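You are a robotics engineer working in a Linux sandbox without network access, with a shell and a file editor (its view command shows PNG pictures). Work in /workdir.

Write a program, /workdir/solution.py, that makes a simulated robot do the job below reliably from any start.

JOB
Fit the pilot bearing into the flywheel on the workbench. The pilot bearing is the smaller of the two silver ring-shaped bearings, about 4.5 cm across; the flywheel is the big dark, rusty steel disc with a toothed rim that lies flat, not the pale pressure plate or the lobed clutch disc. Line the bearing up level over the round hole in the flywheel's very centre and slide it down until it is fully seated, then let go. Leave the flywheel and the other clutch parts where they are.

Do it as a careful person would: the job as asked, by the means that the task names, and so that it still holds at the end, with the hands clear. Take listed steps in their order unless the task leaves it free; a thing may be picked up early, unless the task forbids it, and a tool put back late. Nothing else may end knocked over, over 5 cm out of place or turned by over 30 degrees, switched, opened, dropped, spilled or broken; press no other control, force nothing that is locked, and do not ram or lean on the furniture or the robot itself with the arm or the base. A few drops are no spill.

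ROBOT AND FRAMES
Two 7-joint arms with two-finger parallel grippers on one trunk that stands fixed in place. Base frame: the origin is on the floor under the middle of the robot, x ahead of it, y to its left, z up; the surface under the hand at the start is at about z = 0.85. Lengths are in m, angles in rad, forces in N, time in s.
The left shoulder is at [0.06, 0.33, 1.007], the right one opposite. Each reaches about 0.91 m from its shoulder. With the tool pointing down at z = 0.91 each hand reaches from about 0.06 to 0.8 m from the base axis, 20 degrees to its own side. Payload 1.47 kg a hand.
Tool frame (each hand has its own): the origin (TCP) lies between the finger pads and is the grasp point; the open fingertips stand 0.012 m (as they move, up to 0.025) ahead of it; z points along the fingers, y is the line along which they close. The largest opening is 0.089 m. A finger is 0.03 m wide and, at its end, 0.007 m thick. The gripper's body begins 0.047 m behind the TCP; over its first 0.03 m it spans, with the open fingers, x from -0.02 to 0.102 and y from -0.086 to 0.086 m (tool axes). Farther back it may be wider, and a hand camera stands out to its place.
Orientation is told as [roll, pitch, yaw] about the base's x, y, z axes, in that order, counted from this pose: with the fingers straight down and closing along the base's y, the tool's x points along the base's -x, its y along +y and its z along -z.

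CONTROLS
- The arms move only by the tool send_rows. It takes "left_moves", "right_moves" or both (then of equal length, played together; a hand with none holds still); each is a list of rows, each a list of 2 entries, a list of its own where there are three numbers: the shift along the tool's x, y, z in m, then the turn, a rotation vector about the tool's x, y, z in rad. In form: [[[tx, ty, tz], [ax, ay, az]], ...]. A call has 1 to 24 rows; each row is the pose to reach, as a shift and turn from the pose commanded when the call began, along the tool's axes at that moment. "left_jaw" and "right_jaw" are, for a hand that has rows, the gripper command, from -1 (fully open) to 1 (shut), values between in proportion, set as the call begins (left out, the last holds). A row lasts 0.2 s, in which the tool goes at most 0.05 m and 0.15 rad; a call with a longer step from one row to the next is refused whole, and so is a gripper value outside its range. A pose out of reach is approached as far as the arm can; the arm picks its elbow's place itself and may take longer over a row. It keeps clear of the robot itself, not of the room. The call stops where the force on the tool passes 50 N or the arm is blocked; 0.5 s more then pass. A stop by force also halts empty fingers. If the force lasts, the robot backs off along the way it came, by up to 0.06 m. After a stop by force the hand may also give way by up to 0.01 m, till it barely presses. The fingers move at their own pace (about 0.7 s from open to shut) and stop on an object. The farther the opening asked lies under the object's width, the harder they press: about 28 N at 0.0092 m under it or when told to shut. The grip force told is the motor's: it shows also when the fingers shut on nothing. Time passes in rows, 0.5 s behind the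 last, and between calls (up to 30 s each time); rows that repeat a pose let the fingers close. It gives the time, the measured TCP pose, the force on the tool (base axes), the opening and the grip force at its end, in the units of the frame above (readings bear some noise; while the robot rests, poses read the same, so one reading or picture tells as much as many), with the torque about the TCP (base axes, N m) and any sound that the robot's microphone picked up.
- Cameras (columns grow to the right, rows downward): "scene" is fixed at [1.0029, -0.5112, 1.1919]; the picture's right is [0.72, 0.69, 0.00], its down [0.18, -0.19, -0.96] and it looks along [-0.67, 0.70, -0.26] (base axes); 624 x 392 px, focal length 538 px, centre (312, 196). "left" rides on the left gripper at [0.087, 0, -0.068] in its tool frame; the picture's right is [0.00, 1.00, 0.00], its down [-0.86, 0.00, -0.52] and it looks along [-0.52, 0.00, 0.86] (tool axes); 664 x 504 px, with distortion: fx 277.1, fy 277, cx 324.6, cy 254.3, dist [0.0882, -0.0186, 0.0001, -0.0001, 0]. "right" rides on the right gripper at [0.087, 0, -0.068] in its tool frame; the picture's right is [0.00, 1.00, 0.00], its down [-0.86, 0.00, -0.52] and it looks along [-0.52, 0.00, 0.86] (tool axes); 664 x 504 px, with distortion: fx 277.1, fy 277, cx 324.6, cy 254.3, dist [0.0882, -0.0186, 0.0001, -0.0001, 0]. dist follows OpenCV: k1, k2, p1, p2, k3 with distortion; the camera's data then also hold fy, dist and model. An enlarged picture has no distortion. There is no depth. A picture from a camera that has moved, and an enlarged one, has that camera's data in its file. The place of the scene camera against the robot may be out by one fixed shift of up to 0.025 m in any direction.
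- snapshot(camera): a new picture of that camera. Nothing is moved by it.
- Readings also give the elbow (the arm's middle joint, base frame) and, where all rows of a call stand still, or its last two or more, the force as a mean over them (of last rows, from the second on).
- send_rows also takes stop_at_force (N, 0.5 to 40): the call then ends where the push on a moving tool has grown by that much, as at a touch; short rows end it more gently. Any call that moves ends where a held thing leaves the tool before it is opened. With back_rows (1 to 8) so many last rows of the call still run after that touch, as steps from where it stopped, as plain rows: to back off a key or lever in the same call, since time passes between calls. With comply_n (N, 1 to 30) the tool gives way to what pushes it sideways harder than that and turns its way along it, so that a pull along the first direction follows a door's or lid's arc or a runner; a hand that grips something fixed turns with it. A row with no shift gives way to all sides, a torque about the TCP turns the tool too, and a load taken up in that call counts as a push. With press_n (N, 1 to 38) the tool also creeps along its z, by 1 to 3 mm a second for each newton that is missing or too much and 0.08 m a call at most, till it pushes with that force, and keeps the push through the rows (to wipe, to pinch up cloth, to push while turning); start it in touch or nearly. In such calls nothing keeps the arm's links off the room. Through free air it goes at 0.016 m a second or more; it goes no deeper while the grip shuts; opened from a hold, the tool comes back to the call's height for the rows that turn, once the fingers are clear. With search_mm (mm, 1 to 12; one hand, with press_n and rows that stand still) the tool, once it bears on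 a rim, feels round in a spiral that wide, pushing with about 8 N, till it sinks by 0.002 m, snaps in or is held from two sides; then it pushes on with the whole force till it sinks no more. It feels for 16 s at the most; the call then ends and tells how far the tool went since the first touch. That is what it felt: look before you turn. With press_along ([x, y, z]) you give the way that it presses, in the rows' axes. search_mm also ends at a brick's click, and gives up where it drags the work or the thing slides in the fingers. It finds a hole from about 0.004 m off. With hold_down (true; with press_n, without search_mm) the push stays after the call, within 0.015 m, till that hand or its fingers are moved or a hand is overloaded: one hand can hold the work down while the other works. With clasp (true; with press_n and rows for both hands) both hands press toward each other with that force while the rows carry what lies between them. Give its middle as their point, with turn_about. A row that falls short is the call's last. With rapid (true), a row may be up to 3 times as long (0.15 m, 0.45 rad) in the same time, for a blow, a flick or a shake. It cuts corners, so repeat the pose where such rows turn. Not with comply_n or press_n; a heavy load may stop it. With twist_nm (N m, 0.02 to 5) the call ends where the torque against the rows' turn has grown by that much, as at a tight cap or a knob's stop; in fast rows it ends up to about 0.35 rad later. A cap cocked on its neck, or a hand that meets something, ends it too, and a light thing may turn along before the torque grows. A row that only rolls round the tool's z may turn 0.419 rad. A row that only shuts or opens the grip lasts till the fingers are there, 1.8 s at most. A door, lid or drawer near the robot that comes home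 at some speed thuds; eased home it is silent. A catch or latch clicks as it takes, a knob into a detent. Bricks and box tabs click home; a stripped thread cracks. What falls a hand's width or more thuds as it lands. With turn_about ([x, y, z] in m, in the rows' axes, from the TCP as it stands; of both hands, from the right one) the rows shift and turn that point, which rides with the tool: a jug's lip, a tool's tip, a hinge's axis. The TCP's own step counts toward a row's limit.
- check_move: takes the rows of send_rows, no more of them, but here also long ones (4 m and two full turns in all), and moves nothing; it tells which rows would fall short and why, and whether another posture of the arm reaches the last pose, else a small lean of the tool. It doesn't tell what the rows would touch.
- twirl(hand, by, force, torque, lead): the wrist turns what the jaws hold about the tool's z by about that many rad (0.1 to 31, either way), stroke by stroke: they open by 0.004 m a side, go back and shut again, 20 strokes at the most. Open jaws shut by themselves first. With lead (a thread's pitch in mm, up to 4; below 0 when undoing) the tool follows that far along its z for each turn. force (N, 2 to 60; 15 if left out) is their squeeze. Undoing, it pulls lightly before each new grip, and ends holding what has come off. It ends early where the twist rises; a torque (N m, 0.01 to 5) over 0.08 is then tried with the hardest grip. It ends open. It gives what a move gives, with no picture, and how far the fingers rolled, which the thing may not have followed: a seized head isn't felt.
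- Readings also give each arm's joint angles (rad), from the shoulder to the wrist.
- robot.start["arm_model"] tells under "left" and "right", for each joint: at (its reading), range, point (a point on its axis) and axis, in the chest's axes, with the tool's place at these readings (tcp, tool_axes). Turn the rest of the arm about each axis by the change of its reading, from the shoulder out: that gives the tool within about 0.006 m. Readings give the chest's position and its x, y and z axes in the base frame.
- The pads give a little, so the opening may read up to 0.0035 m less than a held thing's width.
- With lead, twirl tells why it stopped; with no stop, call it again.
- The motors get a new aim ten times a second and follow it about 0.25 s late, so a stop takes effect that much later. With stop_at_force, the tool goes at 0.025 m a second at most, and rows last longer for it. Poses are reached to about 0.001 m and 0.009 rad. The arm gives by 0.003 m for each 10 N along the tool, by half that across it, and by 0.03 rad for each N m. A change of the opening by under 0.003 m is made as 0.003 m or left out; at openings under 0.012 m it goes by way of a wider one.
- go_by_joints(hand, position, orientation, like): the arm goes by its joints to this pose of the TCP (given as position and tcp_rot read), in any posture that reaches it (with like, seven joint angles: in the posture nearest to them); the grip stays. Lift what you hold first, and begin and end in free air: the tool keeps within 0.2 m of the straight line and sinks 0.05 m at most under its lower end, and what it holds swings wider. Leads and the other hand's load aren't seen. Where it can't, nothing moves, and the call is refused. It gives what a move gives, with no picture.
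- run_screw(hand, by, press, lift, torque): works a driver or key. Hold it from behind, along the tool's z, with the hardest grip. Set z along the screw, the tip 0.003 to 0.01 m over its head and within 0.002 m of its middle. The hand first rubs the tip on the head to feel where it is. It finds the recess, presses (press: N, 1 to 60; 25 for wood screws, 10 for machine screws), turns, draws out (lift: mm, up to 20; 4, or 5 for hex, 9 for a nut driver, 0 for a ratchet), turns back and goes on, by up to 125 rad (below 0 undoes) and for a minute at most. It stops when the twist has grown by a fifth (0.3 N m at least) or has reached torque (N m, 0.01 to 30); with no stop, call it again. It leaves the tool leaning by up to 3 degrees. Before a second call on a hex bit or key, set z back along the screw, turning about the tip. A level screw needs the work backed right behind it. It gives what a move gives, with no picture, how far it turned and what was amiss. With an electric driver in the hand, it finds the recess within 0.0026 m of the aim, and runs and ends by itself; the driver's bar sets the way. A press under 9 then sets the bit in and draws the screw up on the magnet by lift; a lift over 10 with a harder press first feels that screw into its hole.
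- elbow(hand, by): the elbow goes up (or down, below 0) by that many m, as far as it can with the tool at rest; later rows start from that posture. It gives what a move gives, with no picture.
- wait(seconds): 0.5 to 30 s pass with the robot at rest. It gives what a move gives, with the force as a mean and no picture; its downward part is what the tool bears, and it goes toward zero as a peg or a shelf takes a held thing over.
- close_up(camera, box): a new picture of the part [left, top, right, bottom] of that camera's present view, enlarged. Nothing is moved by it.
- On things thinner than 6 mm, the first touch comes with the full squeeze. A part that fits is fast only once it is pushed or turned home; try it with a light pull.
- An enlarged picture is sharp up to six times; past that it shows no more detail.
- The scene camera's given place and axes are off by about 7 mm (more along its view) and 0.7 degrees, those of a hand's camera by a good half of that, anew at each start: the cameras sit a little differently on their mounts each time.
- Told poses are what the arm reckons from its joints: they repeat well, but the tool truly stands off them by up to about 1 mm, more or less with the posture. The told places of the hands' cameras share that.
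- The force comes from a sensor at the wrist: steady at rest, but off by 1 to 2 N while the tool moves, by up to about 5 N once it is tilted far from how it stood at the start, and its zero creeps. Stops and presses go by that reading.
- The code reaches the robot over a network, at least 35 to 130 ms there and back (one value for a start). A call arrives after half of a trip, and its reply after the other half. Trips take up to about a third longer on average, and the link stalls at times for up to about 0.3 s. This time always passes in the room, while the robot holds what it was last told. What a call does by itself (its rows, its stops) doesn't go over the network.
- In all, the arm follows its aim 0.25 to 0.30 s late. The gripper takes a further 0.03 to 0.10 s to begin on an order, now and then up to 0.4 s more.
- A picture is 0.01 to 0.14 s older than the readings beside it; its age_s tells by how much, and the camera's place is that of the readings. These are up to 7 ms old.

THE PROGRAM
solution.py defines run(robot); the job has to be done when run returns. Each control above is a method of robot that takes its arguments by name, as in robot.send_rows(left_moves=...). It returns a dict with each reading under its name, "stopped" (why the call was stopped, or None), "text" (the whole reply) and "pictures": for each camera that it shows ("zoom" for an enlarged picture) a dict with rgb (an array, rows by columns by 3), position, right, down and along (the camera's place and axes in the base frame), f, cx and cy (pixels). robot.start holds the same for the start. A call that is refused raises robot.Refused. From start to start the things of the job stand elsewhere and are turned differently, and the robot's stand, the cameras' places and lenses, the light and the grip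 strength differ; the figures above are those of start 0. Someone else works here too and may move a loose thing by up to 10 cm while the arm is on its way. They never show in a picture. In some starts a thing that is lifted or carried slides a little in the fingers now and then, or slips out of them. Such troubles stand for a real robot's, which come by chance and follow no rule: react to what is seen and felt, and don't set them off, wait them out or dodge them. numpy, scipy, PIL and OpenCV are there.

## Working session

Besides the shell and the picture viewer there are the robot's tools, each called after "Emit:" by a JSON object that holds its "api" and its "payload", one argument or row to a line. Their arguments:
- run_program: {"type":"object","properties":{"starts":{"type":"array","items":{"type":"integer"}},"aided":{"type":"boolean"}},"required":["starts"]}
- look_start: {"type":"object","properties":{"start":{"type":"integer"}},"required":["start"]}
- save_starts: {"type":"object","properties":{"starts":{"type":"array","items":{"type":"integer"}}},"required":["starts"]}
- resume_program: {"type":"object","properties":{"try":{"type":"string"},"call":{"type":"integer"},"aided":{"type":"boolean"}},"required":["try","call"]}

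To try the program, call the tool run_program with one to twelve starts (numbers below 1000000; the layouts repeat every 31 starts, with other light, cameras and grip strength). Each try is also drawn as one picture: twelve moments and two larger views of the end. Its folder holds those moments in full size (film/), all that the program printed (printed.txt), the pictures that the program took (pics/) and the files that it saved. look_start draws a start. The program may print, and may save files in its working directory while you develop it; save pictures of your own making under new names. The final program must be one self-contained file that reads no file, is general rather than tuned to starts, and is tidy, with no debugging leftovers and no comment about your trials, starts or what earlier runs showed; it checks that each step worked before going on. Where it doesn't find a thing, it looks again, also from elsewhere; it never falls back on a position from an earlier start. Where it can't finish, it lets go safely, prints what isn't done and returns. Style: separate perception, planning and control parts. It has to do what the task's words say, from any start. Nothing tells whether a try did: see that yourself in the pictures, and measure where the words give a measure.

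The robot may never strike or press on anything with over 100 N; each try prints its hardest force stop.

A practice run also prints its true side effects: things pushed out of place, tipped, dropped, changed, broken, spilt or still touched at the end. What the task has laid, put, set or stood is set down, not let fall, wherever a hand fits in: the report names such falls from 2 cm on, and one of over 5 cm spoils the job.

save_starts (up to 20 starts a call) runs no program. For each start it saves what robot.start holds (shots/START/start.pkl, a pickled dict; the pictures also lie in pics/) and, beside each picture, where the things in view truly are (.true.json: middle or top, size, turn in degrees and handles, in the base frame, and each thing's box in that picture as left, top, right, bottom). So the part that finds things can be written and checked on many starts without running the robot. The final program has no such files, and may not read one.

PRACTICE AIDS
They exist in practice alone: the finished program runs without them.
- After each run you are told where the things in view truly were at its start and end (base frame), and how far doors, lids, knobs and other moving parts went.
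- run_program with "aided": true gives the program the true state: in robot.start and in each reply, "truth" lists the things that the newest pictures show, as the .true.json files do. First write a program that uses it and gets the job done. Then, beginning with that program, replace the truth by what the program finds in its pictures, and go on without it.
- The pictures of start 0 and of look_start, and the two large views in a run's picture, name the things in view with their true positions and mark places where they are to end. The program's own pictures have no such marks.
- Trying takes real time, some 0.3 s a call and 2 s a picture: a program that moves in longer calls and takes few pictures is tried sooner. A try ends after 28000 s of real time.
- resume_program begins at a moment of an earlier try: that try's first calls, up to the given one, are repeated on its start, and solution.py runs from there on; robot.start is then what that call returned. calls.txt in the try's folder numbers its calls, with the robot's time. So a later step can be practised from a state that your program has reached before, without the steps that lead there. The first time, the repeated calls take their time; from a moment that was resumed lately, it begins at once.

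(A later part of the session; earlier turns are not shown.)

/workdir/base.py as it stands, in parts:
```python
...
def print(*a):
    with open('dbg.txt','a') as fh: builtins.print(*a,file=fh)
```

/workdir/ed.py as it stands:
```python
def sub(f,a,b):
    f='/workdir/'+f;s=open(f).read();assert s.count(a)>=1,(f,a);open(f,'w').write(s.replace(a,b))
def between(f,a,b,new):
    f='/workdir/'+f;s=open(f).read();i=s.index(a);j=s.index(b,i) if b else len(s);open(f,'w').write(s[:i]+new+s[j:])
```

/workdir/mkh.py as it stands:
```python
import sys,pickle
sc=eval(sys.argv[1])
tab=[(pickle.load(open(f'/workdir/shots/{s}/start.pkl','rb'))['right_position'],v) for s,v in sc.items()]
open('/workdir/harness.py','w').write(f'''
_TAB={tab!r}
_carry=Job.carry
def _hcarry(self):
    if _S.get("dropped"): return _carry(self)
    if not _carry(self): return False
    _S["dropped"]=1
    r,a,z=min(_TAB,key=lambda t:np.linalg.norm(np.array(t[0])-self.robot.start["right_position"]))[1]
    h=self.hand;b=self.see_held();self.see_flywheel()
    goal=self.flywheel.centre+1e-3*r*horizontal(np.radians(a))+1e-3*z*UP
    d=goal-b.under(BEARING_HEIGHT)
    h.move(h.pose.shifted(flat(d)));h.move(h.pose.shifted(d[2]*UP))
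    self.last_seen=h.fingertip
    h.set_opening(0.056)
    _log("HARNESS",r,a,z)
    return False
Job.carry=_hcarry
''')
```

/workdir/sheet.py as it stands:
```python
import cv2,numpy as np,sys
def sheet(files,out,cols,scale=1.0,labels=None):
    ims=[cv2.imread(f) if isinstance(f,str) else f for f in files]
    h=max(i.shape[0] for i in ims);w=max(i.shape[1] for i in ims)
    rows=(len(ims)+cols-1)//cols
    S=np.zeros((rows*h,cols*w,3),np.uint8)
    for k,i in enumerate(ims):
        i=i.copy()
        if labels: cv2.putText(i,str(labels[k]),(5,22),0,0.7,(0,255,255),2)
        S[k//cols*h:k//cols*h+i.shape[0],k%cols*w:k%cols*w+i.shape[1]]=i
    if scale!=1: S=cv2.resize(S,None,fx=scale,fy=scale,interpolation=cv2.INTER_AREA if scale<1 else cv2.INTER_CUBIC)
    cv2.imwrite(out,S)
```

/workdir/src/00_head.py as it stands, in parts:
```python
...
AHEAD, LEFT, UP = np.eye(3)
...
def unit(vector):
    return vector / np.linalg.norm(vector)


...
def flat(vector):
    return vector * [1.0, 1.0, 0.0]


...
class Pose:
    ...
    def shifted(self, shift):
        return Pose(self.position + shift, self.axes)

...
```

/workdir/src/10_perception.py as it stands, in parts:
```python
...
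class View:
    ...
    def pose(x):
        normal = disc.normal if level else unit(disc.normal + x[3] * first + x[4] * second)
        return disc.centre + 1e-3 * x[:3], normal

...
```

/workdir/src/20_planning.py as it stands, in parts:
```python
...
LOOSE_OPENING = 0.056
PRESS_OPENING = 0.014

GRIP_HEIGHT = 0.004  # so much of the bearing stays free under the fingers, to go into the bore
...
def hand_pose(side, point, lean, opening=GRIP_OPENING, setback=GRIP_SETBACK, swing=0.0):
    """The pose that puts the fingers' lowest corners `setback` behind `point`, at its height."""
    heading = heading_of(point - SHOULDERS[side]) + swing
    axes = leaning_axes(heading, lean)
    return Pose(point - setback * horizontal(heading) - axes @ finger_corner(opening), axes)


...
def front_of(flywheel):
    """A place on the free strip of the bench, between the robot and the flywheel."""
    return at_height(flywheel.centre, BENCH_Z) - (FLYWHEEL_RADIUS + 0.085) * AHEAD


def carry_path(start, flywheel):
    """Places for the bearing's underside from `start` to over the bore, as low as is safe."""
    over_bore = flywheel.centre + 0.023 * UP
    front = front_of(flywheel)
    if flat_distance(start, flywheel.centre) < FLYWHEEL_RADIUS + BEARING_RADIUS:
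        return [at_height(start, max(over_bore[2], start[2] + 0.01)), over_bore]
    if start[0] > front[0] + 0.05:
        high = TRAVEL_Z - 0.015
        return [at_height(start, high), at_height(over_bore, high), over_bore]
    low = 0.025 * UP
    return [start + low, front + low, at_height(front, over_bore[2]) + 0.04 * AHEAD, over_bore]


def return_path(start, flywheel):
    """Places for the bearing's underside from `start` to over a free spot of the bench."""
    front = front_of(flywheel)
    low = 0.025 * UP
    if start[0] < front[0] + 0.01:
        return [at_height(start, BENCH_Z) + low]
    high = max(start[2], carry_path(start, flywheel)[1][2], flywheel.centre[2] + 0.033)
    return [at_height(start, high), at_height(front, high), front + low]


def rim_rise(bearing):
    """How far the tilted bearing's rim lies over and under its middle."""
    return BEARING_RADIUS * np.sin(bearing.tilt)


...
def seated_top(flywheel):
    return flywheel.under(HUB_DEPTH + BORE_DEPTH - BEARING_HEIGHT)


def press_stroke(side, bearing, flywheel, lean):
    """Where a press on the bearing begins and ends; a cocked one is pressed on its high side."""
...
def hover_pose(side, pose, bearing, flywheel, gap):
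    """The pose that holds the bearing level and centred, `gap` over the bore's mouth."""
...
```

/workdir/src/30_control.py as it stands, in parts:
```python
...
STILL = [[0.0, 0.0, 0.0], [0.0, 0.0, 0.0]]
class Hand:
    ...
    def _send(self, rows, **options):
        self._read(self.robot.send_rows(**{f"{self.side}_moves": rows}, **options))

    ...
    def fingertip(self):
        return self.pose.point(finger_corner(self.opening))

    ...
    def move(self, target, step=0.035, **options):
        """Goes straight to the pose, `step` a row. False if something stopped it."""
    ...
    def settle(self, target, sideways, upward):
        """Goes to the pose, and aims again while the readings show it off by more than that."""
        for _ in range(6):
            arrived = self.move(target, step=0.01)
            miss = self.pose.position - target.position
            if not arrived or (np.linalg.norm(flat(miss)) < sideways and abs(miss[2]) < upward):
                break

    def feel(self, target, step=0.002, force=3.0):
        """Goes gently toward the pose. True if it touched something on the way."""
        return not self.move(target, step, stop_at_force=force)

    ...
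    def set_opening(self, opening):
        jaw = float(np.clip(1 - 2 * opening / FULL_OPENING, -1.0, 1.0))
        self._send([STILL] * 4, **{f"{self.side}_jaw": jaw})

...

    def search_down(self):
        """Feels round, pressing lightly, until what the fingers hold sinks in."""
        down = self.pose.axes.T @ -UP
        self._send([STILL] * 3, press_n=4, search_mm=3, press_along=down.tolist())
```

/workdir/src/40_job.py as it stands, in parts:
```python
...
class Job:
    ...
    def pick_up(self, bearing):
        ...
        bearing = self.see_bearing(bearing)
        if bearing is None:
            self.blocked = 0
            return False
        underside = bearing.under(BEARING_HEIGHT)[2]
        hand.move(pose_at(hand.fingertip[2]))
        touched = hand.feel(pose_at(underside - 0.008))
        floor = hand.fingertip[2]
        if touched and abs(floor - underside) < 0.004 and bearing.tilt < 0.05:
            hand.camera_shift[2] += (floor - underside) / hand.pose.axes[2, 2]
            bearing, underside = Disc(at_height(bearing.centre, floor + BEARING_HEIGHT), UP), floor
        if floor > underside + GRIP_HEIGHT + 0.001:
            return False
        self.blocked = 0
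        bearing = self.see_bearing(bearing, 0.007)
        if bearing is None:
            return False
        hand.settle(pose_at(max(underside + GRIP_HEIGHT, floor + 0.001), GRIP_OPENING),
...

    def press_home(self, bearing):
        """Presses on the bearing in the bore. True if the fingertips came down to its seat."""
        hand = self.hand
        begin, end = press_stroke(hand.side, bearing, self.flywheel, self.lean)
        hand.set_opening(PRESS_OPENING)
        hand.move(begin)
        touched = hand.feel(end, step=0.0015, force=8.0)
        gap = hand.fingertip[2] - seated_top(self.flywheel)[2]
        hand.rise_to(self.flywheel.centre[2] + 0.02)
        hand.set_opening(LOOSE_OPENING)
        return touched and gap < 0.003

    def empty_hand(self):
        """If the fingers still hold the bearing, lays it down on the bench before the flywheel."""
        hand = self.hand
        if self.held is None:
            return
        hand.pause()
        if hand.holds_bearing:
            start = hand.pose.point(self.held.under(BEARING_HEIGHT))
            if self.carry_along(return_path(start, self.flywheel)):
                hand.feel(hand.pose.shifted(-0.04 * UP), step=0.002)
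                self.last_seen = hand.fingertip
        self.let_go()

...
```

```bash
cd /workdir && python3 -c "
from sheet import *
import glob
fs=[f for f in sorted(glob.glob('runs/014_start0/pics/*_right.png'))][-8:]
print(fs)
sheet(fs[:6],'v/a.png',3,0.9,labels=[f[-13:] for f in fs[:6]])
"
```

```text
['runs/014_start0/pics/067_right.png', 'runs/014_start0/pics/077_right.png', 'runs/014_start0/pics/086_right.png', 'runs/014_start0/pics/094_right.png', 'runs/014_start0/pics/102_right.png', 'runs/014_start0/pics/110_right.png', 'runs/014_start0/pics/118_right.png', 'runs/014_start0/pics/125_right.png']
```

View /workdir/v/a.png

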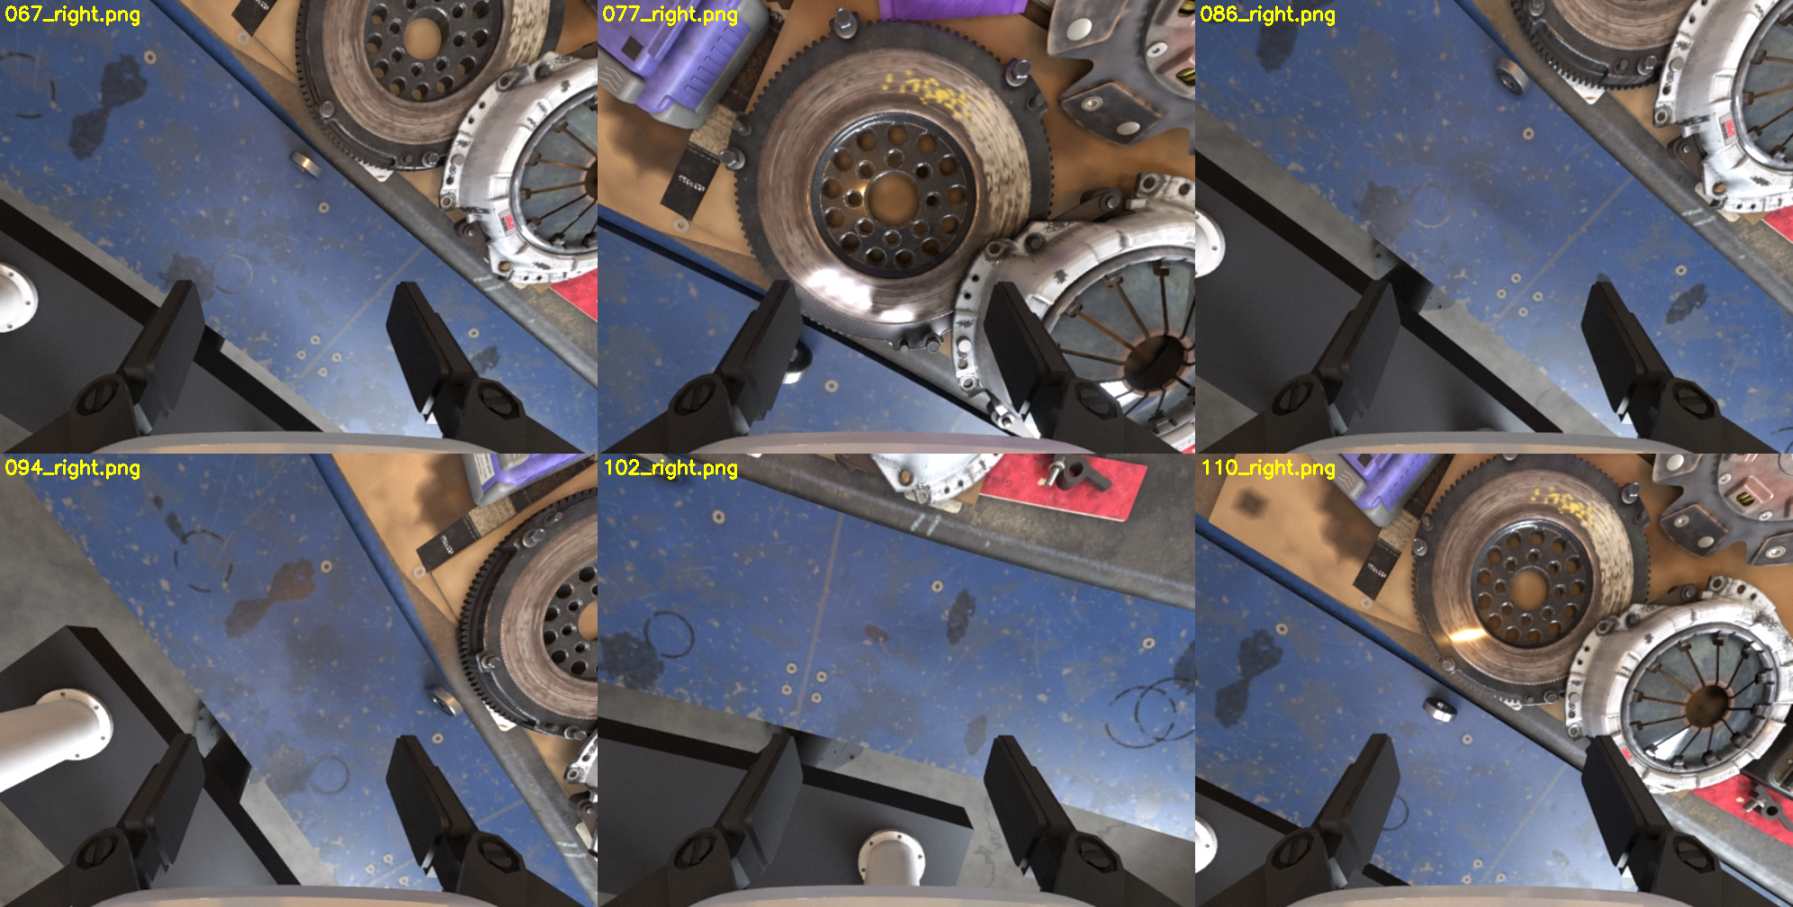

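```bash
cd /workdir && cat ed.py && python3 - <<'EOF'
from ed import *
P,C,J='src/20_planning.py','src/30_control.py','src/40_job.py'
between(P,'def press_stroke(','def hover_pose(','''def press_plan(side, bearing, lean):
    """The pose from which to press on the bearing in the bore, and the force.

    A cocked bearing is pressed on its high side, and more firmly.
    """
    cocked = bearing.tilt > 0.1
    aside = -0.015 * unit(flat(bearing.normal)) if cocked else 0.0
    over = bearing.centre + aside + (rim_rise(bearing) + 0.006) * UP
    return hand_pose(side, over, lean, PRESS_OPENING, setback=0.0), 20.0 if cocked else 8.0


''')
EOF
grep -n "def press_plan" -B4 -A16 src/20_planning.py
```

```text
def sub(f,a,b):
    f='/workdir/'+f;s=open(f).read();assert s.count(a)>=1,(f,a);open(f,'w').write(s.replace(a,b))
def between(f,a,b,new):
    f='/workdir/'+f;s=open(f).read();i=s.index(a);j=s.index(b,i) if b else len(s);open(f,'w').write(s[:i]+new+s[j:])
175-def seated_top(flywheel):
176-    return flywheel.under(HUB_DEPTH + BORE_DEPTH - BEARING_HEIGHT)
177-
178-
179:def press_plan(side, bearing, lean):
180-    """The pose from which to press on the bearing in the bore, and the force.
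181-
182-    A cocked bearing is pressed on its high side, and more firmly.
183-    """
184-    cocked = bearing.tilt > 0.1
185-    aside = -0.015 * unit(flat(bearing.normal)) if cocked else 0.0
186-    over = bearing.centre + aside + (rim_rise(bearing) + 0.006) * UP
187-    return hand_pose(side, over, lean, PRESS_OPENING, setback=0.0), 20.0 if cocked else 8.0
188-
189-
190-def hover_pose(side, pose, bearing, flywheel, gap):
191-    """The pose that holds the bearing level and centred, `gap` over the bore's mouth."""
192-    underside = bearing.under(BEARING_HEIGHT)
193-    levelling = np.cross(bearing.normal, UP) if bearing.tilt > 0.02 else np.zeros(3)
194-    for share in (1.0, 0.75, 0.5, 0.25, 0.0):
195-        lift = (gap + (1 - share) * rim_rise(bearing)) * UP
```

```bash
cd /workdir && python3 - <<'EOF'
from ed import *
P,C,J='src/20_planning.py','src/30_control.py','src/40_job.py'
between(P,'def press_plan(','def hover_pose(','''def press_plan(side, bearing, lean):
    """How to press on the bearing in the bore: the pose to begin at, the opening and the force.

    A level bearing is pressed on both sides of its hole; a cocked one firmly on its high side.
    """
    over = bearing.centre + (rim_rise(bearing) + 0.006) * UP
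    opening, force = 0.014, 8.0
    if bearing.tilt > 0.1:
        over, opening, force = over - 0.015 * unit(flat(bearing.normal)), 0.004, 20.0
    return hand_pose(side, over, lean, opening, setback=0.0), opening, force


''')
sub(P,"PRESS_OPENING = 0.014\n","")
sub(P,'''def carry_path(''','''def on_free_strip(place, flywheel):
    return place[0] < front_of(flywheel)[0] + 0.02


def carry_path(''')
sub(P,"    if start[0] < front[0] + 0.01:\n","    if on_free_strip(start, flywheel):\n")
between(C,'    def search_down(',None,'''    def press_down(self, force, rows=10, **options):
        down = self.pose.axes.T @ -UP
        self._send([STILL] * rows, press_n=force, press_along=down.tolist(), **options)

    def search_down(self):
        """Feels round, pressing lightly, until what the fingers hold sinks in."""
        self.press_down(4.0, rows=3, search_mm=3)


''')
between(J,'    def press_home(','    def empty_hand(','''    def press_home(self, bearing):
        """Presses on the bearing in the bore. True if the fingertips came down to its seat."""
        hand = self.hand
        begin, opening, force = press_plan(hand.side, bearing, self.lean)
        hand.set_opening(opening)
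        hand.move(begin)
        touched = hand.feel(begin.shifted(-0.035 * UP), force=4.0)
        if touched:
            hand.press_down(force)
        gap = hand.fingertip[2] - seated_top(self.flywheel)[2]
        hand.settle(hand.pose.shifted((0.035 - gap) * UP), sideways=0.005, upward=0.005)
        hand.set_opening(LOOSE_OPENING)
        return touched and gap < 0.003

''')
sub(J,"        if touched and abs(floor - underside) < 0.004 and bearing.tilt < 0.05:\n","        if touched and abs(floor - underside) < 0.004 and on_free_strip(bearing.centre, self.flywheel):\n")
EOF
tail -c 300 src/20_planning.py; head -c 200 src/40_job.py; tail -c 200 src/30_control.py
python3 mkh.py "{0:(160,180,23),1:(152,170,23),2:(145,190,23),3:(155,180,23),4:(149,160,23),5:(157,170,23),6:(143,180,23),7:(151,185,23)}"; ./mk.sh harness.py
```

```text
0, 0.75, 0.5, 0.25, 0.0):
        lift = (gap + (1 - share) * rim_rise(bearing)) * UP
        target = pose.turned(share * levelling, underside)
        target = target.shifted(lift - bore_offset(bearing, flywheel))
        if within_reach(side, target, 0.004):
            break
    return target


# --------------------------------------------------------------------------------------------
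# The job
# --------------------------------------------------------------------------------------------
ress_along=down.tolist(), **options)

    def search_down(self):
        """Feels round, pressing lightly, until what the fingers hold sinks in."""
        self.press_down(4.0, rows=3, search_mm=3)
```

Emit:
{"api": "run_program", "payload": {
  "starts": [1,2,3,4,5,6,7],
  "aided": true
}}

```text
start 1: the program ran to its end; ended at 115 s after 86 calls; force stops 0; side effects: none; picture: runs/016_start1/film.png
truly, at the start (base frame, m): pilot bearing middle [0.535, 0.075, 0.855], turned -13.0 degrees; flywheel's centre bore top [0.741, -0.046, 0.857], turned -90.0 degrees; cover bolt middle [0.62, -0.014, 0.884], turned -90.0 degrees; cover bolt middle [0.653, -0.134, 0.884], turned -90.0 degrees; plastic tag middle [0.63, -0.085, 0.851], turned -90.0 degrees; small washer middle [0.624, 0.11, 0.853], turned -90.0 degrees; black card end middle [0.665, 0.118, 0.853], turned to 0.0 degrees (shut 0.0, open 150.0); parts scale tare button middle [0.639, 0.37, 0.869], slid to -0.0 (shut 0.0, open 0.002); plastic tag middle [0.631, -0.319, 0.851], turned -90.0 degrees; purple battery pack release button middle [0.723, 0.166, 0.895], slid to -0.0 (shut 0.0, open 0.003)
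truly, at the end (base frame, m): pilot bearing middle [0.741, -0.046, 0.863], turned -170.0 degrees; flywheel's centre bore top [0.741, -0.046, 0.857], turned -90.0 degrees; small washer middle [0.624, 0.11, 0.853], turned -90.0 degrees; cover bolt middle [0.62, -0.014, 0.884], turned -90.0 degrees; cover bolt middle [0.709, 0.075, 0.884], turned -90.0 degrees; black card end middle [0.664, 0.118, 0.853], turned to 0.0 degrees (shut 0.0, open 150.0); purple battery pack release button middle [0.723, 0.166, 0.895], slid to -0.0 (shut 0.0, open 0.003); flattened wiper sleeve middle [0.73, 0.116, 0.853], turned -90.0 degrees; purple battery pack middle [0.769, 0.156, 0.878], turned -102.0 degrees; plastic tag middle [0.63, -0.085, 0.851], turned -90.0 degrees; flywheel middle [0.741, -0.046, 0.875], turned -90.0 degrees; cover bolt middle [0.652, -0.134, 0.884], turned -90.0 degrees; black card end middle [0.797, 0.115, 0.853], turned to 0.0 degrees (shut 0.0, open 150.0); parts scale tare button middle [0.639, 0.37, 0.869], slid to -0.0 (shut 0.0, open 0.002); oily cardboard middle [0.765, -0.025, 0.851], turned -90.0 degrees; cover bolt middle [0.829, 0.042, 0.884], turned -90.0 degrees
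truly, parts that move: black card end turns from 0 (shut) to 150 (open) degrees: 0 at the start, 0 to 0 on the way, 0 at the end; parts scale tare button slides from 0 (shut) to 2 (open) mm: -0 at the start, -0 to -0 on the way, -0 at the end; purple battery pack release button slides from 0 (shut) to 3 (open) mm: -0 at the start, -0 to -0 on the way, -0 at the end; black card end turns from 0 (shut) to 150 (open) degrees: 0 at the start, 0 to 0 on the way, 0 at the end; black card end turns from 0 (shut) to 150 (open) degrees: 0 at the start, 0 to 0 on the way, 0 at the end
The pilot bearing is seated in the flywheel.

start 2: the program ran to its end; ended at 336 s after 112 calls; force stops 0; side effects: none; picture: runs/016_start2/film.png
truly, at the start (base frame, m): pilot bearing middle [0.512, 0.286, 0.855], turned -28.0 degrees; flywheel's centre bore top [0.691, 0.054, 0.857], turned -90.0 degrees; vice jaw middle [0.27, 0.76, 0.92], slid to 0.0 (shut 0.0, open 0.08); vice screw bar middle [0.195, 0.76, 0.896], turned to 0.0 degrees (shut 0.0, open 200.0); cover bolt middle [0.603, -0.034, 0.884], turned -90.0 degrees; plastic tag middle [0.58, 0.015, 0.851], turned -90.0 degrees; cover bolt middle [0.57, 0.086, 0.884], turned -90.0 degrees; plastic tag middle [0.581, -0.219, 0.851], turned -90.0 degrees; pressure plate middle [0.686, -0.161, 0.894], turned -90.0 degrees; spare cover bolt middle [0.58, 0.64, 0.863], turned -90.0 degrees; flywheel middle [0.691, 0.054, 0.875], turned -90.0 degrees; cardboard sheet middle [0.725, -0.037, 0.855], turned -90.0 degrees; terminal clamp bolt middle [0.631, -0.338, 0.861], turned to -0.0 degrees (shut 0.0, open 720.0); small washer middle [0.574, 0.21, 0.853], turned -90.0 degrees; red box flap middle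 [0.627, -0.34, 0.851], turned -90.0 degrees; cover bolt middle [0.659, 0.175, 0.884], turned -90.0 degrees
truly, at the end (base frame, m): pilot bearing middle [0.55, 0.026, 0.868], turned -72.0 degrees; flywheel's centre bore top [0.691, 0.054, 0.857], turned -90.0 degrees; cover bolt middle [0.57, 0.086, 0.884], turned -90.0 degrees; cover bolt middle [0.659, 0.175, 0.884], turned -90.0 degrees; small washer middle [0.574, 0.21, 0.853], turned -90.0 degrees; cover bolt middle [0.603, -0.034, 0.884], turned -90.0 degrees; plastic tag middle [0.58, 0.015, 0.851], turned -90.0 degrees; black card end middle [0.614, 0.218, 0.853], turned to 0.0 degrees (shut 0.0, open 150.0); flywheel middle [0.691, 0.054, 0.875], turned -90.0 degrees; purple battery pack release button middle [0.673, 0.266, 0.895], slid to -0.0 (shut 0.0, open 0.003); flattened wiper sleeve middle [0.68, 0.216, 0.853], turned -90.0 degrees; oily cardboard middle [0.715, 0.075, 0.851], turned -90.0 degrees; purple battery pack middle [0.719, 0.256, 0.878], turned -102.0 degrees; cover bolt middle [0.779, 0.143, 0.884], turned -90.0 degrees; black card end middle [0.747, 0.215, 0.853], turned to 0.0 degrees (shut 0.0, open 150.0); cardboard sheet middle [0.725, -0.037, 0.855], turned -90.0 degrees
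truly, parts that move: vice jaw slides from 0 (shut) to 80 (open) mm: 0 at the start, 0 to 0 on the way, 0 at the end; vice screw bar turns from 0 (shut) to 200 (open) degrees: 0 at the start, 0 to 0 on the way, 0 at the end; terminal clamp bolt turns from 0 (shut) to 720 (open) degrees: -0 at the start, -0 to -0 on the way, -0 at the end; parts scale tare button slides from 0 (shut) to 2 (open) mm: -0 at the start, -0 to -0 on the way, -0 at the end; black card end turns from 0 (shut) to 150 (open) degrees: 0 at the start, 0 to 0 on the way, 0 at the end; purple battery pack release button slides from 0 (shut) to 3 (open) mm: -0 at the start, -0 to -0 on the way, -0 at the end; black card end turns from 0 (shut) to 150 (open) degrees: 0 at the start, 0 to 0 on the way, 0 at the end; black card end turns from 0 (shut) to 150 (open) degrees: 0 at the start, 0 to 0 on the way, 0 at the end
Not done: the pilot bearing isn't seated in the flywheel (it wasn't found).

start 3: the program ran to its end; ended at 652 s after 343 calls; force stops 0; side effects: none; picture: runs/016_start3/film.png
truly, at the start (base frame, m): pilot bearing middle [0.453, -0.013, 0.855], turned 35.0 degrees; flywheel's centre bore top [0.741, 0.054, 0.857], turned -90.0 degrees; cover bolt middle [0.62, 0.086, 0.884], turned -90.0 degrees; plastic tag middle [0.631, -0.219, 0.851], turned -90.0 degrees; cover bolt middle [0.653, -0.034, 0.884], turned -90.0 degrees; small washer middle [0.624, 0.21, 0.853], turned -90.0 degrees; plastic tag middle [0.63, 0.015, 0.851], turned -90.0 degrees; black card end middle [0.665, 0.218, 0.853], turned to 0.0 degrees (shut 0.0, open 150.0); cover bolt middle [0.709, 0.175, 0.884], turned -90.0 degrees; pressure plate middle [0.736, -0.161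, 0.894], turned -90.0 degrees; terminal clamp bolt middle [0.681, -0.338, 0.861], turned to -0.0 degrees (shut 0.0, open 720.0); red box flap middle [0.677, -0.34, 0.851], turned -90.0 degrees; battery terminal clamp middle [0.682, -0.358, 0.859], turned -98.0 degrees; purple battery pack release button middle [0.723, 0.266, 0.895], slid to -0.0 (shut 0.0, open 0.003); round cream release button middle [0.724, -0.336, 0.9], slid to -0.0 (shut 0.0, open 0.004)
truly, at the end (base frame, m): pilot bearing middle [0.592, 0.052, 0.868], turned 20.0 degrees; flywheel's centre bore top [0.74, 0.055, 0.857], turned -90.0 degrees; cover bolt middle [0.651, -0.034, 0.884], turned -90.0 degrees; pressure plate middle [0.734, -0.161, 0.894], turned -90.0 degrees; plastic tag middle [0.631, -0.219, 0.851], turned -90.0 degrees; plastic tag middle [0.63, 0.015, 0.851], turned -90.0 degrees; cover bolt middle [0.619, 0.087, 0.884], turned -90.0 degrees; cardboard sheet middle [0.774, -0.037, 0.855], turned -90.0 degrees; round cream release button middle [0.724, -0.336, 0.9], slid to -0.0 (shut 0.0, open 0.004); flywheel middle [0.74, 0.055, 0.875], turned -90.0 degrees; terminal clamp bolt middle [0.68, -0.337, 0.861], turned to -0.0 degrees (shut 0.0, open 720.0); red box flap middle [0.676, -0.339, 0.851], turned -90.0 degrees; battery terminal clamp middle [0.681, -0.358, 0.859], turned -98.0 degrees; vice jaw middle [0.32, 0.76, 0.92], slid to 0.0 (shut 0.0, open 0.08); dusty battery pack middle [0.775, -0.327, 0.884], turned -85.0 degrees; vice screw bar middle [0.245, 0.76, 0.896], turned to 0.0 degrees (shut 0.0, open 200.0)
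truly, parts that move: black card end turns from 0 (shut) to 150 (open) degrees: 0 at the start, 0 to 0 on the way, 0 at the end; terminal clamp bolt turns from 0 (shut) to 720 (open) degrees: -0 at the start, -0 to -0 on the way, -0 at the end; purple battery pack release button slides from 0 (shut) to 3 (open) mm: -0 at the start, -0 to -0 on the way, -0 at the end; round cream release button slides from 0 (shut) to 4 (open) mm: -0 at the start, -0 to -0 on the way, -0 at the end; vice jaw slides from 0 (shut) to 80 (open) mm: 0 at the start, 0 to 0 on the way, 0 at the end; vice screw bar turns from 0 (shut) to 200 (open) degrees: 0 at the start, 0 to 0 on the way, 0 at the end; black card end turns from 0 (shut) to 150 (open) degrees: 0 at the start, 0 to 0 on the way, 0 at the end; black card end turns from 0 (shut) to 150 (open) degrees: 0 at the start, 0 to 0 on the way, 0 at the end
Not done: the pilot bearing isn't seated in the flywheel (it would not go in).

start 4: the program ran to its end; ended at 124 s after 93 calls; force stops 0; side effects: none; picture: runs/016_start4/film.png
truly, at the start (base frame, m): pilot bearing middle [0.548, 0.003, 0.855], turned -162.0 degrees; flywheel's centre bore top [0.791, 0.054, 0.857], turned -90.0 degrees; plastic tag middle [0.681, -0.219, 0.851], turned -90.0 degrees; cover bolt middle [0.67, 0.086, 0.884], turned -90.0 degrees; small washer middle [0.674, 0.21, 0.853], turned -90.0 degrees; cover bolt middle [0.703, -0.034, 0.884], turned -90.0 degrees; black card end middle [0.715, 0.218, 0.853], turned to 0.0 degrees (shut 0.0, open 150.0); plastic tag middle [0.68, 0.015, 0.851], turned -90.0 degrees; terminal clamp bolt middle [0.731, -0.338, 0.861], turned to -0.0 degrees (shut 0.0, open 720.0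); red box flap middle [0.727, -0.34, 0.851], turned -90.0 degrees; pressure plate middle [0.786, -0.161, 0.894], turned -90.0 degrees; cover bolt middle [0.759, 0.175, 0.884], turned -90.0 degrees; battery terminal clamp middle [0.732, -0.358, 0.859], turned -98.0 degrees; round cream release button middle [0.774, -0.336, 0.9], slid to -0.0 (shut 0.0, open 0.004); purple battery pack release button middle [0.773, 0.266, 0.895], slid to -0.0 (shut 0.0, open 0.003); flattened wiper sleeve middle [0.781, 0.216, 0.853], turned -90.0 degrees
truly, at the end (base frame, m): pilot bearing middle [0.791, 0.054, 0.863], turned -142.0 degrees; flywheel's centre bore top [0.791, 0.054, 0.857], turned -90.0 degrees; cover bolt middle [0.67, 0.086, 0.884], turned -90.0 degrees; small washer middle [0.674, 0.21, 0.853], turned -90.0 degrees; plastic tag middle [0.68, 0.015, 0.851], turned -90.0 degrees; cover bolt middle [0.758, 0.175, 0.884], turned -90.0 degrees; cover bolt middle [0.702, -0.034, 0.884], turned -90.0 degrees; black card end middle [0.714, 0.218, 0.853], turned to 0.0 degrees (shut 0.0, open 150.0); purple battery pack release button middle [0.773, 0.266, 0.895], slid to -0.0 (shut 0.0, open 0.003); flywheel middle [0.791, 0.054, 0.875], turned -90.0 degrees; flattened wiper sleeve middle [0.78, 0.216, 0.853], turned -90.0 degrees; oily cardboard middle [0.815, 0.075, 0.851], turned -90.0 degrees; purple battery pack middle [0.819, 0.256, 0.878], turned -102.0 degrees; cover bolt middle [0.879, 0.142, 0.884], turned -90.0 degrees; black card end middle [0.847, 0.215, 0.853], turned to 0.0 degrees (shut 0.0, open 150.0); cardboard sheet middle [0.825, -0.037, 0.855], turned -90.0 degrees
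truly, parts that move: black card end turns from 0 (shut) to 150 (open) degrees: 0 at the start, 0 to 0 on the way, 0 at the end; terminal clamp bolt turns from 0 (shut) to 720 (open) degrees: -0 at the start, -0 to -0 on the way, -0 at the end; round cream release button slides from 0 (shut) to 4 (open) mm: -0 at the start, -0 to -0 on the way, -0 at the end; purple battery pack release button slides from 0 (shut) to 3 (open) mm: -0 at the start, -0 to -0 on the way, -0 at the end; black card end turns from 0 (shut) to 150 (open) degrees: 0 at the start, 0 to 0 on the way, 0 at the end; black card end turns from 0 (shut) to 150 (open) degrees: 0 at the start, 0 to 0 on the way, 0 at the end
The pilot bearing is seated in the flywheel.

start 5: the program ran to its end; ended at 163 s after 121 calls; force stops 0; side effects: none; picture: runs/016_start5/film.png
truly, at the start (base frame, m): pilot bearing middle [0.426, 0.003, 0.855], turned -89.0 degrees; flywheel's centre bore top [0.791, -0.046, 0.857], turned -90.0 degrees; cover bolt middle [0.67, -0.014, 0.884], turned -90.0 degrees; cover bolt middle [0.703, -0.134, 0.884], turned -90.0 degrees; plastic tag middle [0.68, -0.085, 0.851], turned -90.0 degrees; small washer middle [0.674, 0.11, 0.853], turned -90.0 degrees; plastic tag middle [0.681, -0.319, 0.851], turned -90.0 degrees
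truly, at the end (base frame, m): pilot bearing middle [0.791, -0.046, 0.863], turned -45.0 degrees; flywheel's centre bore top [0.791, -0.046, 0.857], turned -90.0 degrees; cover bolt middle [0.702, -0.134, 0.884], turned -90.0 degrees; cover bolt middle [0.67, -0.013, 0.884], turned -90.0 degrees; plastic tag middle [0.68, -0.085, 0.851], turned -90.0 degrees; vice jaw middle [0.37, 0.66, 0.92], slid to 0.0 (shut 0.0, open 0.08); vice screw bar middle [0.295, 0.66, 0.896], turned to 0.0 degrees (shut 0.0, open 200.0); flywheel middle [0.791, -0.046, 0.875], turned -90.0 degrees; pressure plate middle [0.785, -0.261, 0.894], turned -90.0 degrees; plastic tag middle [0.681, -0.319, 0.851], turned -90.0 degrees; cover bolt middle [0.758, 0.075, 0.884], turned -90.0 degrees; small washer middle [0.674, 0.11, 0.853], turned -90.0 degrees; cardboard sheet middle [0.825, -0.137, 0.855], turned -90.0 degrees; black card end middle [0.714, 0.118, 0.853], turned to 0.0 degrees (shut 0.0, open 150.0); oily cardboard middle [0.815, -0.025, 0.851], turned -90.0 degrees; flattened wiper sleeve middle [0.78, 0.116, 0.853], turned -90.0 degrees
truly, parts that move: black card end turns from 0 (shut) to 150 (open) degrees: 0 at the start, 0 to 0 on the way, 0 at the end; purple battery pack release button slides from 0 (shut) to 3 (open) mm: -0 at the start, -0 to -0 on the way, -0 at the end; parts scale tare button slides from 0 (shut) to 2 (open) mm: -0 at the start, -0 to -0 on the way, -0 at the end; black card end turns from 0 (shut) to 150 (open) degrees: 0 at the start, 0 to 0 on the way, 0 at the end; vice jaw slides from 0 (shut) to 80 (open) mm: 0 at the start, 0 to 0 on the way, 0 at the end; vice screw bar turns from 0 (shut) to 200 (open) degrees: 0 at the start, 0 to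 0 on the way, 0 at the end; black card end turns from 0 (shut) to 150 (open) degrees: 0 at the start, 0 to 0 on the way, 0 at the end; black card end turns from 0 (shut) to 150 (open) degrees: 0 at the start, 0 to 0 on the way, 0 at the end
The pilot bearing is seated in the flywheel.

start 6: the program ran to its end; ended at 126 s after 91 calls; force stops 0; side effects: none; picture: runs/016_start6/film.png
truly, at the start (base frame, m): pilot bearing middle [0.388, 0.258, 0.855], turned 57.0 degrees; flywheel's centre bore top [0.741, 0.054, 0.857], turned -90.0 degrees; cover bolt middle [0.62, 0.086, 0.884], turned -90.0 degrees; cover bolt middle [0.653, -0.034, 0.884], turned -90.0 degrees; plastic tag middle [0.63, 0.015, 0.851], turned -90.0 degrees; plastic tag middle [0.631, -0.219, 0.851], turned -90.0 degrees; small washer middle [0.624, 0.21, 0.853], turned -90.0 degrees; pressure plate middle [0.736, -0.161, 0.894], turned -90.0 degrees; parts scale tare button middle [0.639, 0.47, 0.869], slid to -0.0 (shut 0.0, open 0.002); flywheel middle [0.741, 0.054, 0.875], turned -90.0 degrees; cover bolt middle [0.709, 0.175, 0.884], turned -90.0 degrees; black card end middle [0.665, 0.218, 0.853], turned to 0.0 degrees (shut 0.0, open 150.0); purple battery pack release button middle [0.723, 0.266, 0.895], slid to -0.0 (shut 0.0, open 0.003); cardboard sheet middle [0.775, -0.037, 0.855], turned -90.0 degrees
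truly, at the end (base frame, m): pilot bearing middle [0.741, 0.054, 0.863], turned 124.0 degrees; flywheel's centre bore top [0.741, 0.054, 0.857], turned -90.0 degrees; cover bolt middle [0.62, 0.086, 0.884], turned -90.0 degrees; cover bolt middle [0.709, 0.175, 0.884], turned -90.0 degrees; small washer middle [0.624, 0.21, 0.853], turned -90.0 degrees; cover bolt middle [0.652, -0.034, 0.884], turned -90.0 degrees; plastic tag middle [0.63, 0.015, 0.851], turned -90.0 degrees; black card end middle [0.664, 0.218, 0.853], turned to 0.0 degrees (shut 0.0, open 150.0); purple battery pack release button middle [0.723, 0.266, 0.895], slid to -0.0 (shut 0.0, open 0.003); flywheel middle [0.741, 0.054, 0.875], turned -90.0 degrees; flattened wiper sleeve middle [0.73, 0.216, 0.853], turned -90.0 degrees; oily cardboard middle [0.765, 0.075, 0.851], turned -90.0 degrees; purple battery pack middle [0.769, 0.256, 0.878], turned -102.0 degrees; cover bolt middle [0.829, 0.142, 0.884], turned -90.0 degrees; black card end middle [0.797, 0.215, 0.853], turned to 0.0 degrees (shut 0.0, open 150.0); cardboard sheet middle [0.775, -0.037, 0.855], turned -90.0 degrees
truly, parts that move: parts scale tare button slides from 0 (shut) to 2 (open) mm: -0 at the start, -0 to -0 on the way, -0 at the end; black card end turns from 0 (shut) to 150 (open) degrees: 0 at the start, 0 to 0 on the way, 0 at the end; purple battery pack release button slides from 0 (shut) to 3 (open) mm: -0 at the start, -0 to -0 on the way, -0 at the end; black card end turns from 0 (shut) to 150 (open) degrees: 0 at the start, 0 to 0 on the way, 0 at the end; black card end turns from 0 (shut) to 150 (open) degrees: 0 at the start, 0 to 0 on the way, 0 at the end
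The pilot bearing is seated in the flywheel.

start 7: the program ran to its end; ended at 490 s after 325 calls; force stops 0; side effects: none; picture: runs/016_start7/film.png
truly, at the start (base frame, m): pilot bearing middle [0.491, 0.098, 0.855], turned -20.0 degrees; flywheel's centre bore top [0.741, 0.004, 0.857], turned -90.0 degrees; cover bolt middle [0.653, -0.084, 0.884], turned -90.0 degrees; cover bolt middle [0.62, 0.036, 0.884], turned -90.0 degrees; plastic tag middle [0.63, -0.035, 0.851], turned -90.0 degrees; plastic tag middle [0.631, -0.269, 0.851], turned -90.0 degrees; small washer middle [0.624, 0.16, 0.853], turned -90.0 degrees; pressure plate middle [0.736, -0.211, 0.894], turned -90.0 degrees; black card end middle [0.665, 0.168, 0.853], turned to 0.0 degrees (shut 0.0, open 150.0); cover bolt middle [0.709, 0.125, 0.884], turned -90.0 degrees; flywheel middle [0.741, 0.004, 0.875], turned -90.0 degrees; purple battery pack release button middle [0.723, 0.216, 0.895], slid to -0.0 (shut 0.0, open 0.003)
truly, at the end (base frame, m): pilot bearing middle [0.583, -0.022, 0.855], turned -156.0 degrees; flywheel's centre bore top [0.739, 0.004, 0.857], turned -90.0 degrees; cover bolt middle [0.619, 0.037, 0.884], turned -90.0 degrees; small washer middle [0.623, 0.16, 0.853], turned -90.0 degrees; cover bolt middle [0.707, 0.125, 0.884], turned -90.0 degrees; black card end middle [0.664, 0.168, 0.853], turned to 0.0 degrees (shut 0.0, open 150.0); purple battery pack release button middle [0.722, 0.216, 0.895], slid to -0.0 (shut 0.0, open 0.003); plastic tag middle [0.63, -0.035, 0.851], turned -90.0 degrees; flattened wiper sleeve middle [0.73, 0.166, 0.853], turned -90.0 degrees; cover bolt middle [0.651, -0.084, 0.884], turned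 -90.0 degrees; flywheel middle [0.739, 0.004, 0.875], turned -90.0 degrees; purple battery pack middle [0.768, 0.206, 0.878], turned -102.0 degrees; oily cardboard middle [0.764, 0.025, 0.851], turned -90.0 degrees; cover bolt middle [0.828, 0.092, 0.884], turned -90.0 degrees; black card end middle [0.796, 0.165, 0.853], turned to 0.0 degrees (shut 0.0, open 150.0); parts scale tare button middle [0.639, 0.42, 0.869], slid to -0.0 (shut 0.0, open 0.002)
truly, parts that move: black card end turns from 0 (shut) to 150 (open) degrees: 0 at the start, 0 to 0 on the way, 0 at the end; purple battery pack release button slides from 0 (shut) to 3 (open) mm: -0 at the start, -0 to -0 on the way, -0 at the end; black card end turns from 0 (shut) to 150 (open) degrees: 0 at the start, 0 to 0 on the way, 0 at the end; black card end turns from 0 (shut) to 150 (open) degrees: 0 at the start, 0 to 0 on the way, 0 at the end; parts scale tare button slides from 0 (shut) to 2 (open) mm: -0 at the start, -0 to -0 on the way, -0 at the end; black card end turns from 0 (shut) to 150 (open) degrees: 0 at the start, 0 to 0 on the way, 0 at the end; black card end turns from 0 (shut) to 150 (open) degrees: 0 at the start, 0 to 0 on the way, 0 at the end
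Not done: the pilot bearing isn't seated in the flywheel (it would not go in).
```

```bash
cd /workdir && python3 sm.py 016 | cut -c1-1100; for s in 2 3 7; do echo == $s; grep -A400 HARNESS runs/016_start$s/dbg.txt | grep -E "see_bearing|feel" | head -14 | cut -c1-170; done
```

```text
016_start1 HARNESS 152 170 23 F(518.7 -8.8 862.6)0.6@-167 [t0 f4.2] pick_+ carry+ . . [t0 f4.1 0.1,0.2,-2.5] inser+ I(741.6 -46.0 870.5)0.5@-158 SHORT P(745.9 -49.1 934.1) (-0.4 -0.3 -7.9)@77 press+ I(741.8 -46.5 870.5)0.4@-169  86 115.2 | OK
016_start2 HARNESS 145 190 23 none none none none none none none none none none none none none none none none none none none none none none none none none none none none none none none none none none none none 112 336.4 | Not done: the pilot bearing isn't seated in the flywheel (it wasn't found).
016_start3 HARNESS 155 180 23 F(589.4 51.1 872.3)40.5@-175 pick_X@66 F(589.3 51.3 872.5)40.6@-176 pick_X@79 F(589.0 51.1 872.5)40.5@-176 pick_X@92 F(589.2 51.1 872.3)40.4@-175 pick_X@105 F(588.9 51.2 872.5)40.3@-175 pick_X@118 F(588.7 51.1 872.4)40.3@-175 pick_X@131 F(588.9 51.1 872.3)40.3@-175 pick_X@144 F(588.4 51.1 872.1)40.2@-175 pick_X@157 F(588.6 51.1 872.4)40.2@-175 pick_X@170 F(588.7 51.1 872.4)40.1@-175 pick_X@183 F(588.6 51.1 872.4)40.1@-175 pick_X@196 F(588.6 51.2 872.4)40.0@-175 pick_X@209 F(588.4 51.1 872.5)40.0@-175 pick_X@222 F(588.4 51.3 872.5)40.0@-175 pick_X@235 F(588.1 51.5 872.6)39.9@-175 pick_X@248 F(588.2 51.4 872.2)39.9@-175 pick_X@261 F(588.0 51.3 872.2)39.8@-175 pick_X@274 F(588.3 51.5 872.2)39.8@-175 pick_X@287 F(587.9 51.2 872.2)39.7@-175 pick_X@300 F(588.0 51.3 872.3)39.7@-175 pick_X@313 F(588.1 51.4 872.3)39.7@-175 pick_X@326 F(587.7 51.4 872.3)39.6@-175 pick_X@339 343 651.6 | Not done: the pilot bearing isn't seated in the flywheel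 (it would not go in).
016_start4 HARNESS 149 160 23 F(558.6 132.1 861.8)0.4@51 [t0 f3.8] pick_+ carry+ . . . [t1 f3.8 -0.2,0.4,-3.2] inser+ I(790.6 53.7 869.0)1.1@72 SHORT P(795.3 52.1 932.4) (-0.1 -0.3 -7.3)@84 press+ I(791.0 53.2 869.3)1.1@75  93 124.2 | OK
016_start5 HARNESS 157 170 23 F(624.3 -17.8 861.4)0.7@-97 pick_X@61 F(624.0 -17.8 861.5)1.0@-112 pick_X@71 F(624.4 -17.7 861.6)1.2@-124 [t0 f4.2] pick_+ carry+ . . [t0 f4.5 -0.3,0.2,-3.7] inser+ I(790.1 -45.7 868.7)0.2@-137 SHORT P(794.8 -43.9 933.3) (-0.7 0.0 -8.2)@112 press+ I(790.1 -45.3 868.9)0.1@-127 121 163.5 | OK
016_start6 HARNESS 143 180 23 F(541.3 69.3 861.7)0.4@166 [t0 f4.0] pick_+ carry+ . . [t0 f3.8 0.7,0.1,-3.0] inser+ I(740.2 54.2 869.3)0.2@144 SHORT P(744.2 52.3 933.1) (0.3 0.4 -7.9)@82 press+ I(739.8 54.4 869.3)0.4@165  91 125.7 | OK
016_start7 HARNESS 151 185 23 F(582.4 -21.2 862.1)0.8@42 pick_X@63 F(582.5 -21.4 862.1)0.2@120 pick_X@76 F(582.3 -21.4 862.2)0.1@28 pick_X@89 F(582.4 -21.1 862.0)0.3@70 pick_X@102 F(582.5 -21.3 862.1)0.1@91 pick_X@115 F(582.5 -21.2 862.1)0.2@17 pick_X@128 F(582.6 -21.3 862.0)0.2@117 pick_X@141 F(582.6 -21.1 862.1)0.5@92 pick_X@151 F(582.4 -21.3 862.0)0.1@79 pick_X@164 F(582.5 -21.0 861.9)0.1@42 pick_X@177 F(582.4 -21.4 862.0)0.4@59 pick_X@190 F(582.3 -21.3 862.0)0.1@173 pick_X@203 F(582.6 -21.1 862.2)0.2@108 pick_X@213 F(582.4 -21.2 862.1)0.2@31 pick_X@226 F(582.4 -21.2 861.7)0.3@90 pick_X@236 F(582.3 -21.4 862.1)0.4@58 pick_X@249 F(582.2 -21.2 862.1)0.2@69 pick_X@262 F(582.5 -21.2 862.1)0.3@40 pick_X@275 F(582.3 -21.1 862.1)0.1@48 pick_X@288 F(582.2 -21.3 862.1)0.1@-66 pick_X@298 F(582.3 -21.4 862.0)0.2@47 pick_X@311 F(582.3 -21.2 862.1)0.2@62 pick_X@321 325 489.7 | Not done: the pilot bearing isn't seated in the flywheel (it would not go in).
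== 2
[ 59  88.0]   see_bearing (677.6 52.4 890.1) -> None true [0.55, 0.026, 0.868] 63
[ 60  88.0]   see_bearing (690.6 52.4 861.0) -> None true [0.55, 0.026, 0.868] 63
[ 61  88.0]   see_bearing (610.6 -44.6 861.0) -> None true [0.55, 0.026, 0.868] 63
[ 62  88.0]   see_bearing (656.6 92.4 861.0) -> None true [0.55, 0.026, 0.868] 63
[ 65 117.0]   see_bearing (546.6 24.4 861.0) -> None true [0.55, 0.026, 0.868] 63
[ 66 117.0]   see_bearing (678.6 52.4 890.1) -> None true [0.55, 0.026, 0.868] 63
[ 67 117.0]   see_bearing (542.6 25.4 890.1) -> None true [0.55, 0.026, 0.868] 63
[ 68 117.0]   see_bearing (611.6 -41.6 861.0) -> None true [0.55, 0.026, 0.868] 63
[ 71 142.2]   see_bearing (693.7 54.0 890.1) -> None true [0.55, 0.026, 0.868] 63
[ 72 142.2]   see_bearing (720.7 -77.0 861.0) -> None true [0.55, 0.026, 0.868] 63
[ 73 142.2]   see_bearing (694.7 56.0 861.0) -> None true [0.55, 0.026, 0.868] 63
[ 74 142.2]   see_bearing (634.7 41.0 861.0) -> None true [0.55, 0.026, 0.868] 63
[ 77 168.5]   see_bearing (548.0 25.0 861.0) -> None true [0.55, 0.026, 0.868] 63
[ 78 168.5]   see_bearing (539.0 22.0 890.1) -> None true [0.55, 0.026, 0.868] 63
== 3
[ 59  89.0]   see_bearing (591.0 50.8 861.0) -> D((589.4 51.1 872.3) tilt 40.5@-175 s0.95) true [0.593, 0.052, 0.868] 41
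[ 63 102.2]   feel = False tip (589.9 49.9 899.0) F [-1.0, 1.0, 0.1] None
[ 64 102.2]   see_bearing (589.4 51.1 872.3) -> D((589.2 51.4 872.5) tilt 40.6@-175 s0.94) true [0.593, 0.052, 0.868] 41
[ 66 106.7]   feel = True tip (590.0 50.0 879.0) F [-1.0, 0.5, 0.4] stopped in row 13 (right hand): the force on the tool change
[ 72 112.0]   see_bearing (590.2 51.4 861.0) -> D((589.3 51.3 872.5) tilt 40.6@-176 s0.94) true [0.593, 0.052, 0.868] 41
[ 76 126.4]   feel = False tip (591.3 49.2 898.5) F [-1.0, 0.6, 0.2] None
[ 77 126.4]   see_bearing (589.3 51.3 872.5) -> D((589.4 51.4 872.5) tilt 40.7@-175 s0.93) true [0.593, 0.052, 0.868] 41
[ 79 130.3]   feel = True tip (592.1 48.5 885.4) F [-1.1, 1.1, 0.9] stopped in row 10 (right hand): the force on the tool change
[ 85 136.4]   see_bearing (590.4 51.4 861.0) -> D((589.0 51.1 872.5) tilt 40.5@-176 s0.95) true [0.593, 0.052, 0.868] 40
[ 89 150.0]   feel = False tip (589.5 51.0 898.6) F [-1.1, 1.1, 0.1] None
[ 90 150.0]   see_bearing (589.0 51.1 872.5) -> D((589.1 51.3 872.6) tilt 40.3@-175 s0.90) true [0.593, 0.052, 0.868] 40
[ 92 154.7]   feel = True tip (589.8 51.5 879.2) F [-0.7, 0.2, 0.6] stopped in row 14 (right hand): the force on the tool change
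[ 98 160.8]   see_bearing (590.1 51.3 861.0) -> D((589.2 51.1 872.3) tilt 40.4@-175 s0.94) true [0.593, 0.052, 0.868] 40
[102 175.1]   feel = False tip (592.7 47.8 898.8) F [-0.7, 0.6, 0.0] None
== 7
[ 59  86.0]   see_bearing (582.5 -21.5 861.0) -> D((582.4 -21.2 862.1) tilt 0.8@42 s0.96) true [0.583, -0.022, 0.855] 180
[ 63  94.4]   feel = True tip (579.7 -19.1 875.0) F [-0.2, -0.2, 0.7] stopped in row 20 (left hand): the force on the tool changed
[ 69  99.6]   see_bearing (582.4 -21.2 861.0) -> D((582.5 -21.4 862.1) tilt 0.2@120 s0.97) true [0.583, -0.022, 0.855] 180
[ 73 108.3]   feel = False tip (579.6 -21.9 874.0) F [0.2, 0.3, 0.1] None
[ 74 108.3]   see_bearing (582.5 -21.4 862.1) -> D((582.3 -21.6 861.9) tilt 0.3@127 s0.89) true [0.583, -0.022, 0.855] 180
[ 76 111.9]   feel = True tip (578.8 -21.1 862.0) F [0.1, 0.2, 0.7] stopped in row 8 (left hand): the force on the tool changed 
[ 82 118.1]   see_bearing (582.3 -21.6 861.0) -> D((582.3 -21.4 862.2) tilt 0.1@28 s0.97) true [0.583, -0.022, 0.855] 180
[ 86 127.2]   feel = False tip (580.6 -18.6 874.2) F [-0.5, 0.2, 1.7] None
[ 87 127.2]   see_bearing (582.3 -21.4 862.2) -> D((582.6 -21.3 861.9) tilt 0.3@37 s0.90) true [0.583, -0.022, 0.855] 180
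[ 89 129.9]   feel = True tip (581.4 -18.9 874.4) F [-0.7, -0.1, 1.8] stopped in row 4 (left hand): the force on the tool changed 
[ 95 135.9]   see_bearing (582.6 -21.3 861.0) -> D((582.4 -21.1 862.0) tilt 0.3@70 s0.96) true [0.583, -0.022, 0.855] 180
[ 99 145.7]   feel = False tip (580.0 -21.6 873.5) F [0.2, -0.2, 0.0] None
[100 145.7]   see_bearing (582.4 -21.1 862.0) -> D((582.4 -22.0 861.8) tilt 0.4@146 s0.93) true [0.583, -0.022, 0.855] 180
[102 149.4]   feel = True tip (579.6 -23.8 862.1) F [-0.2, 0.1, 0.8] stopped in row 9 (left hand): the force on the tool changed 
```

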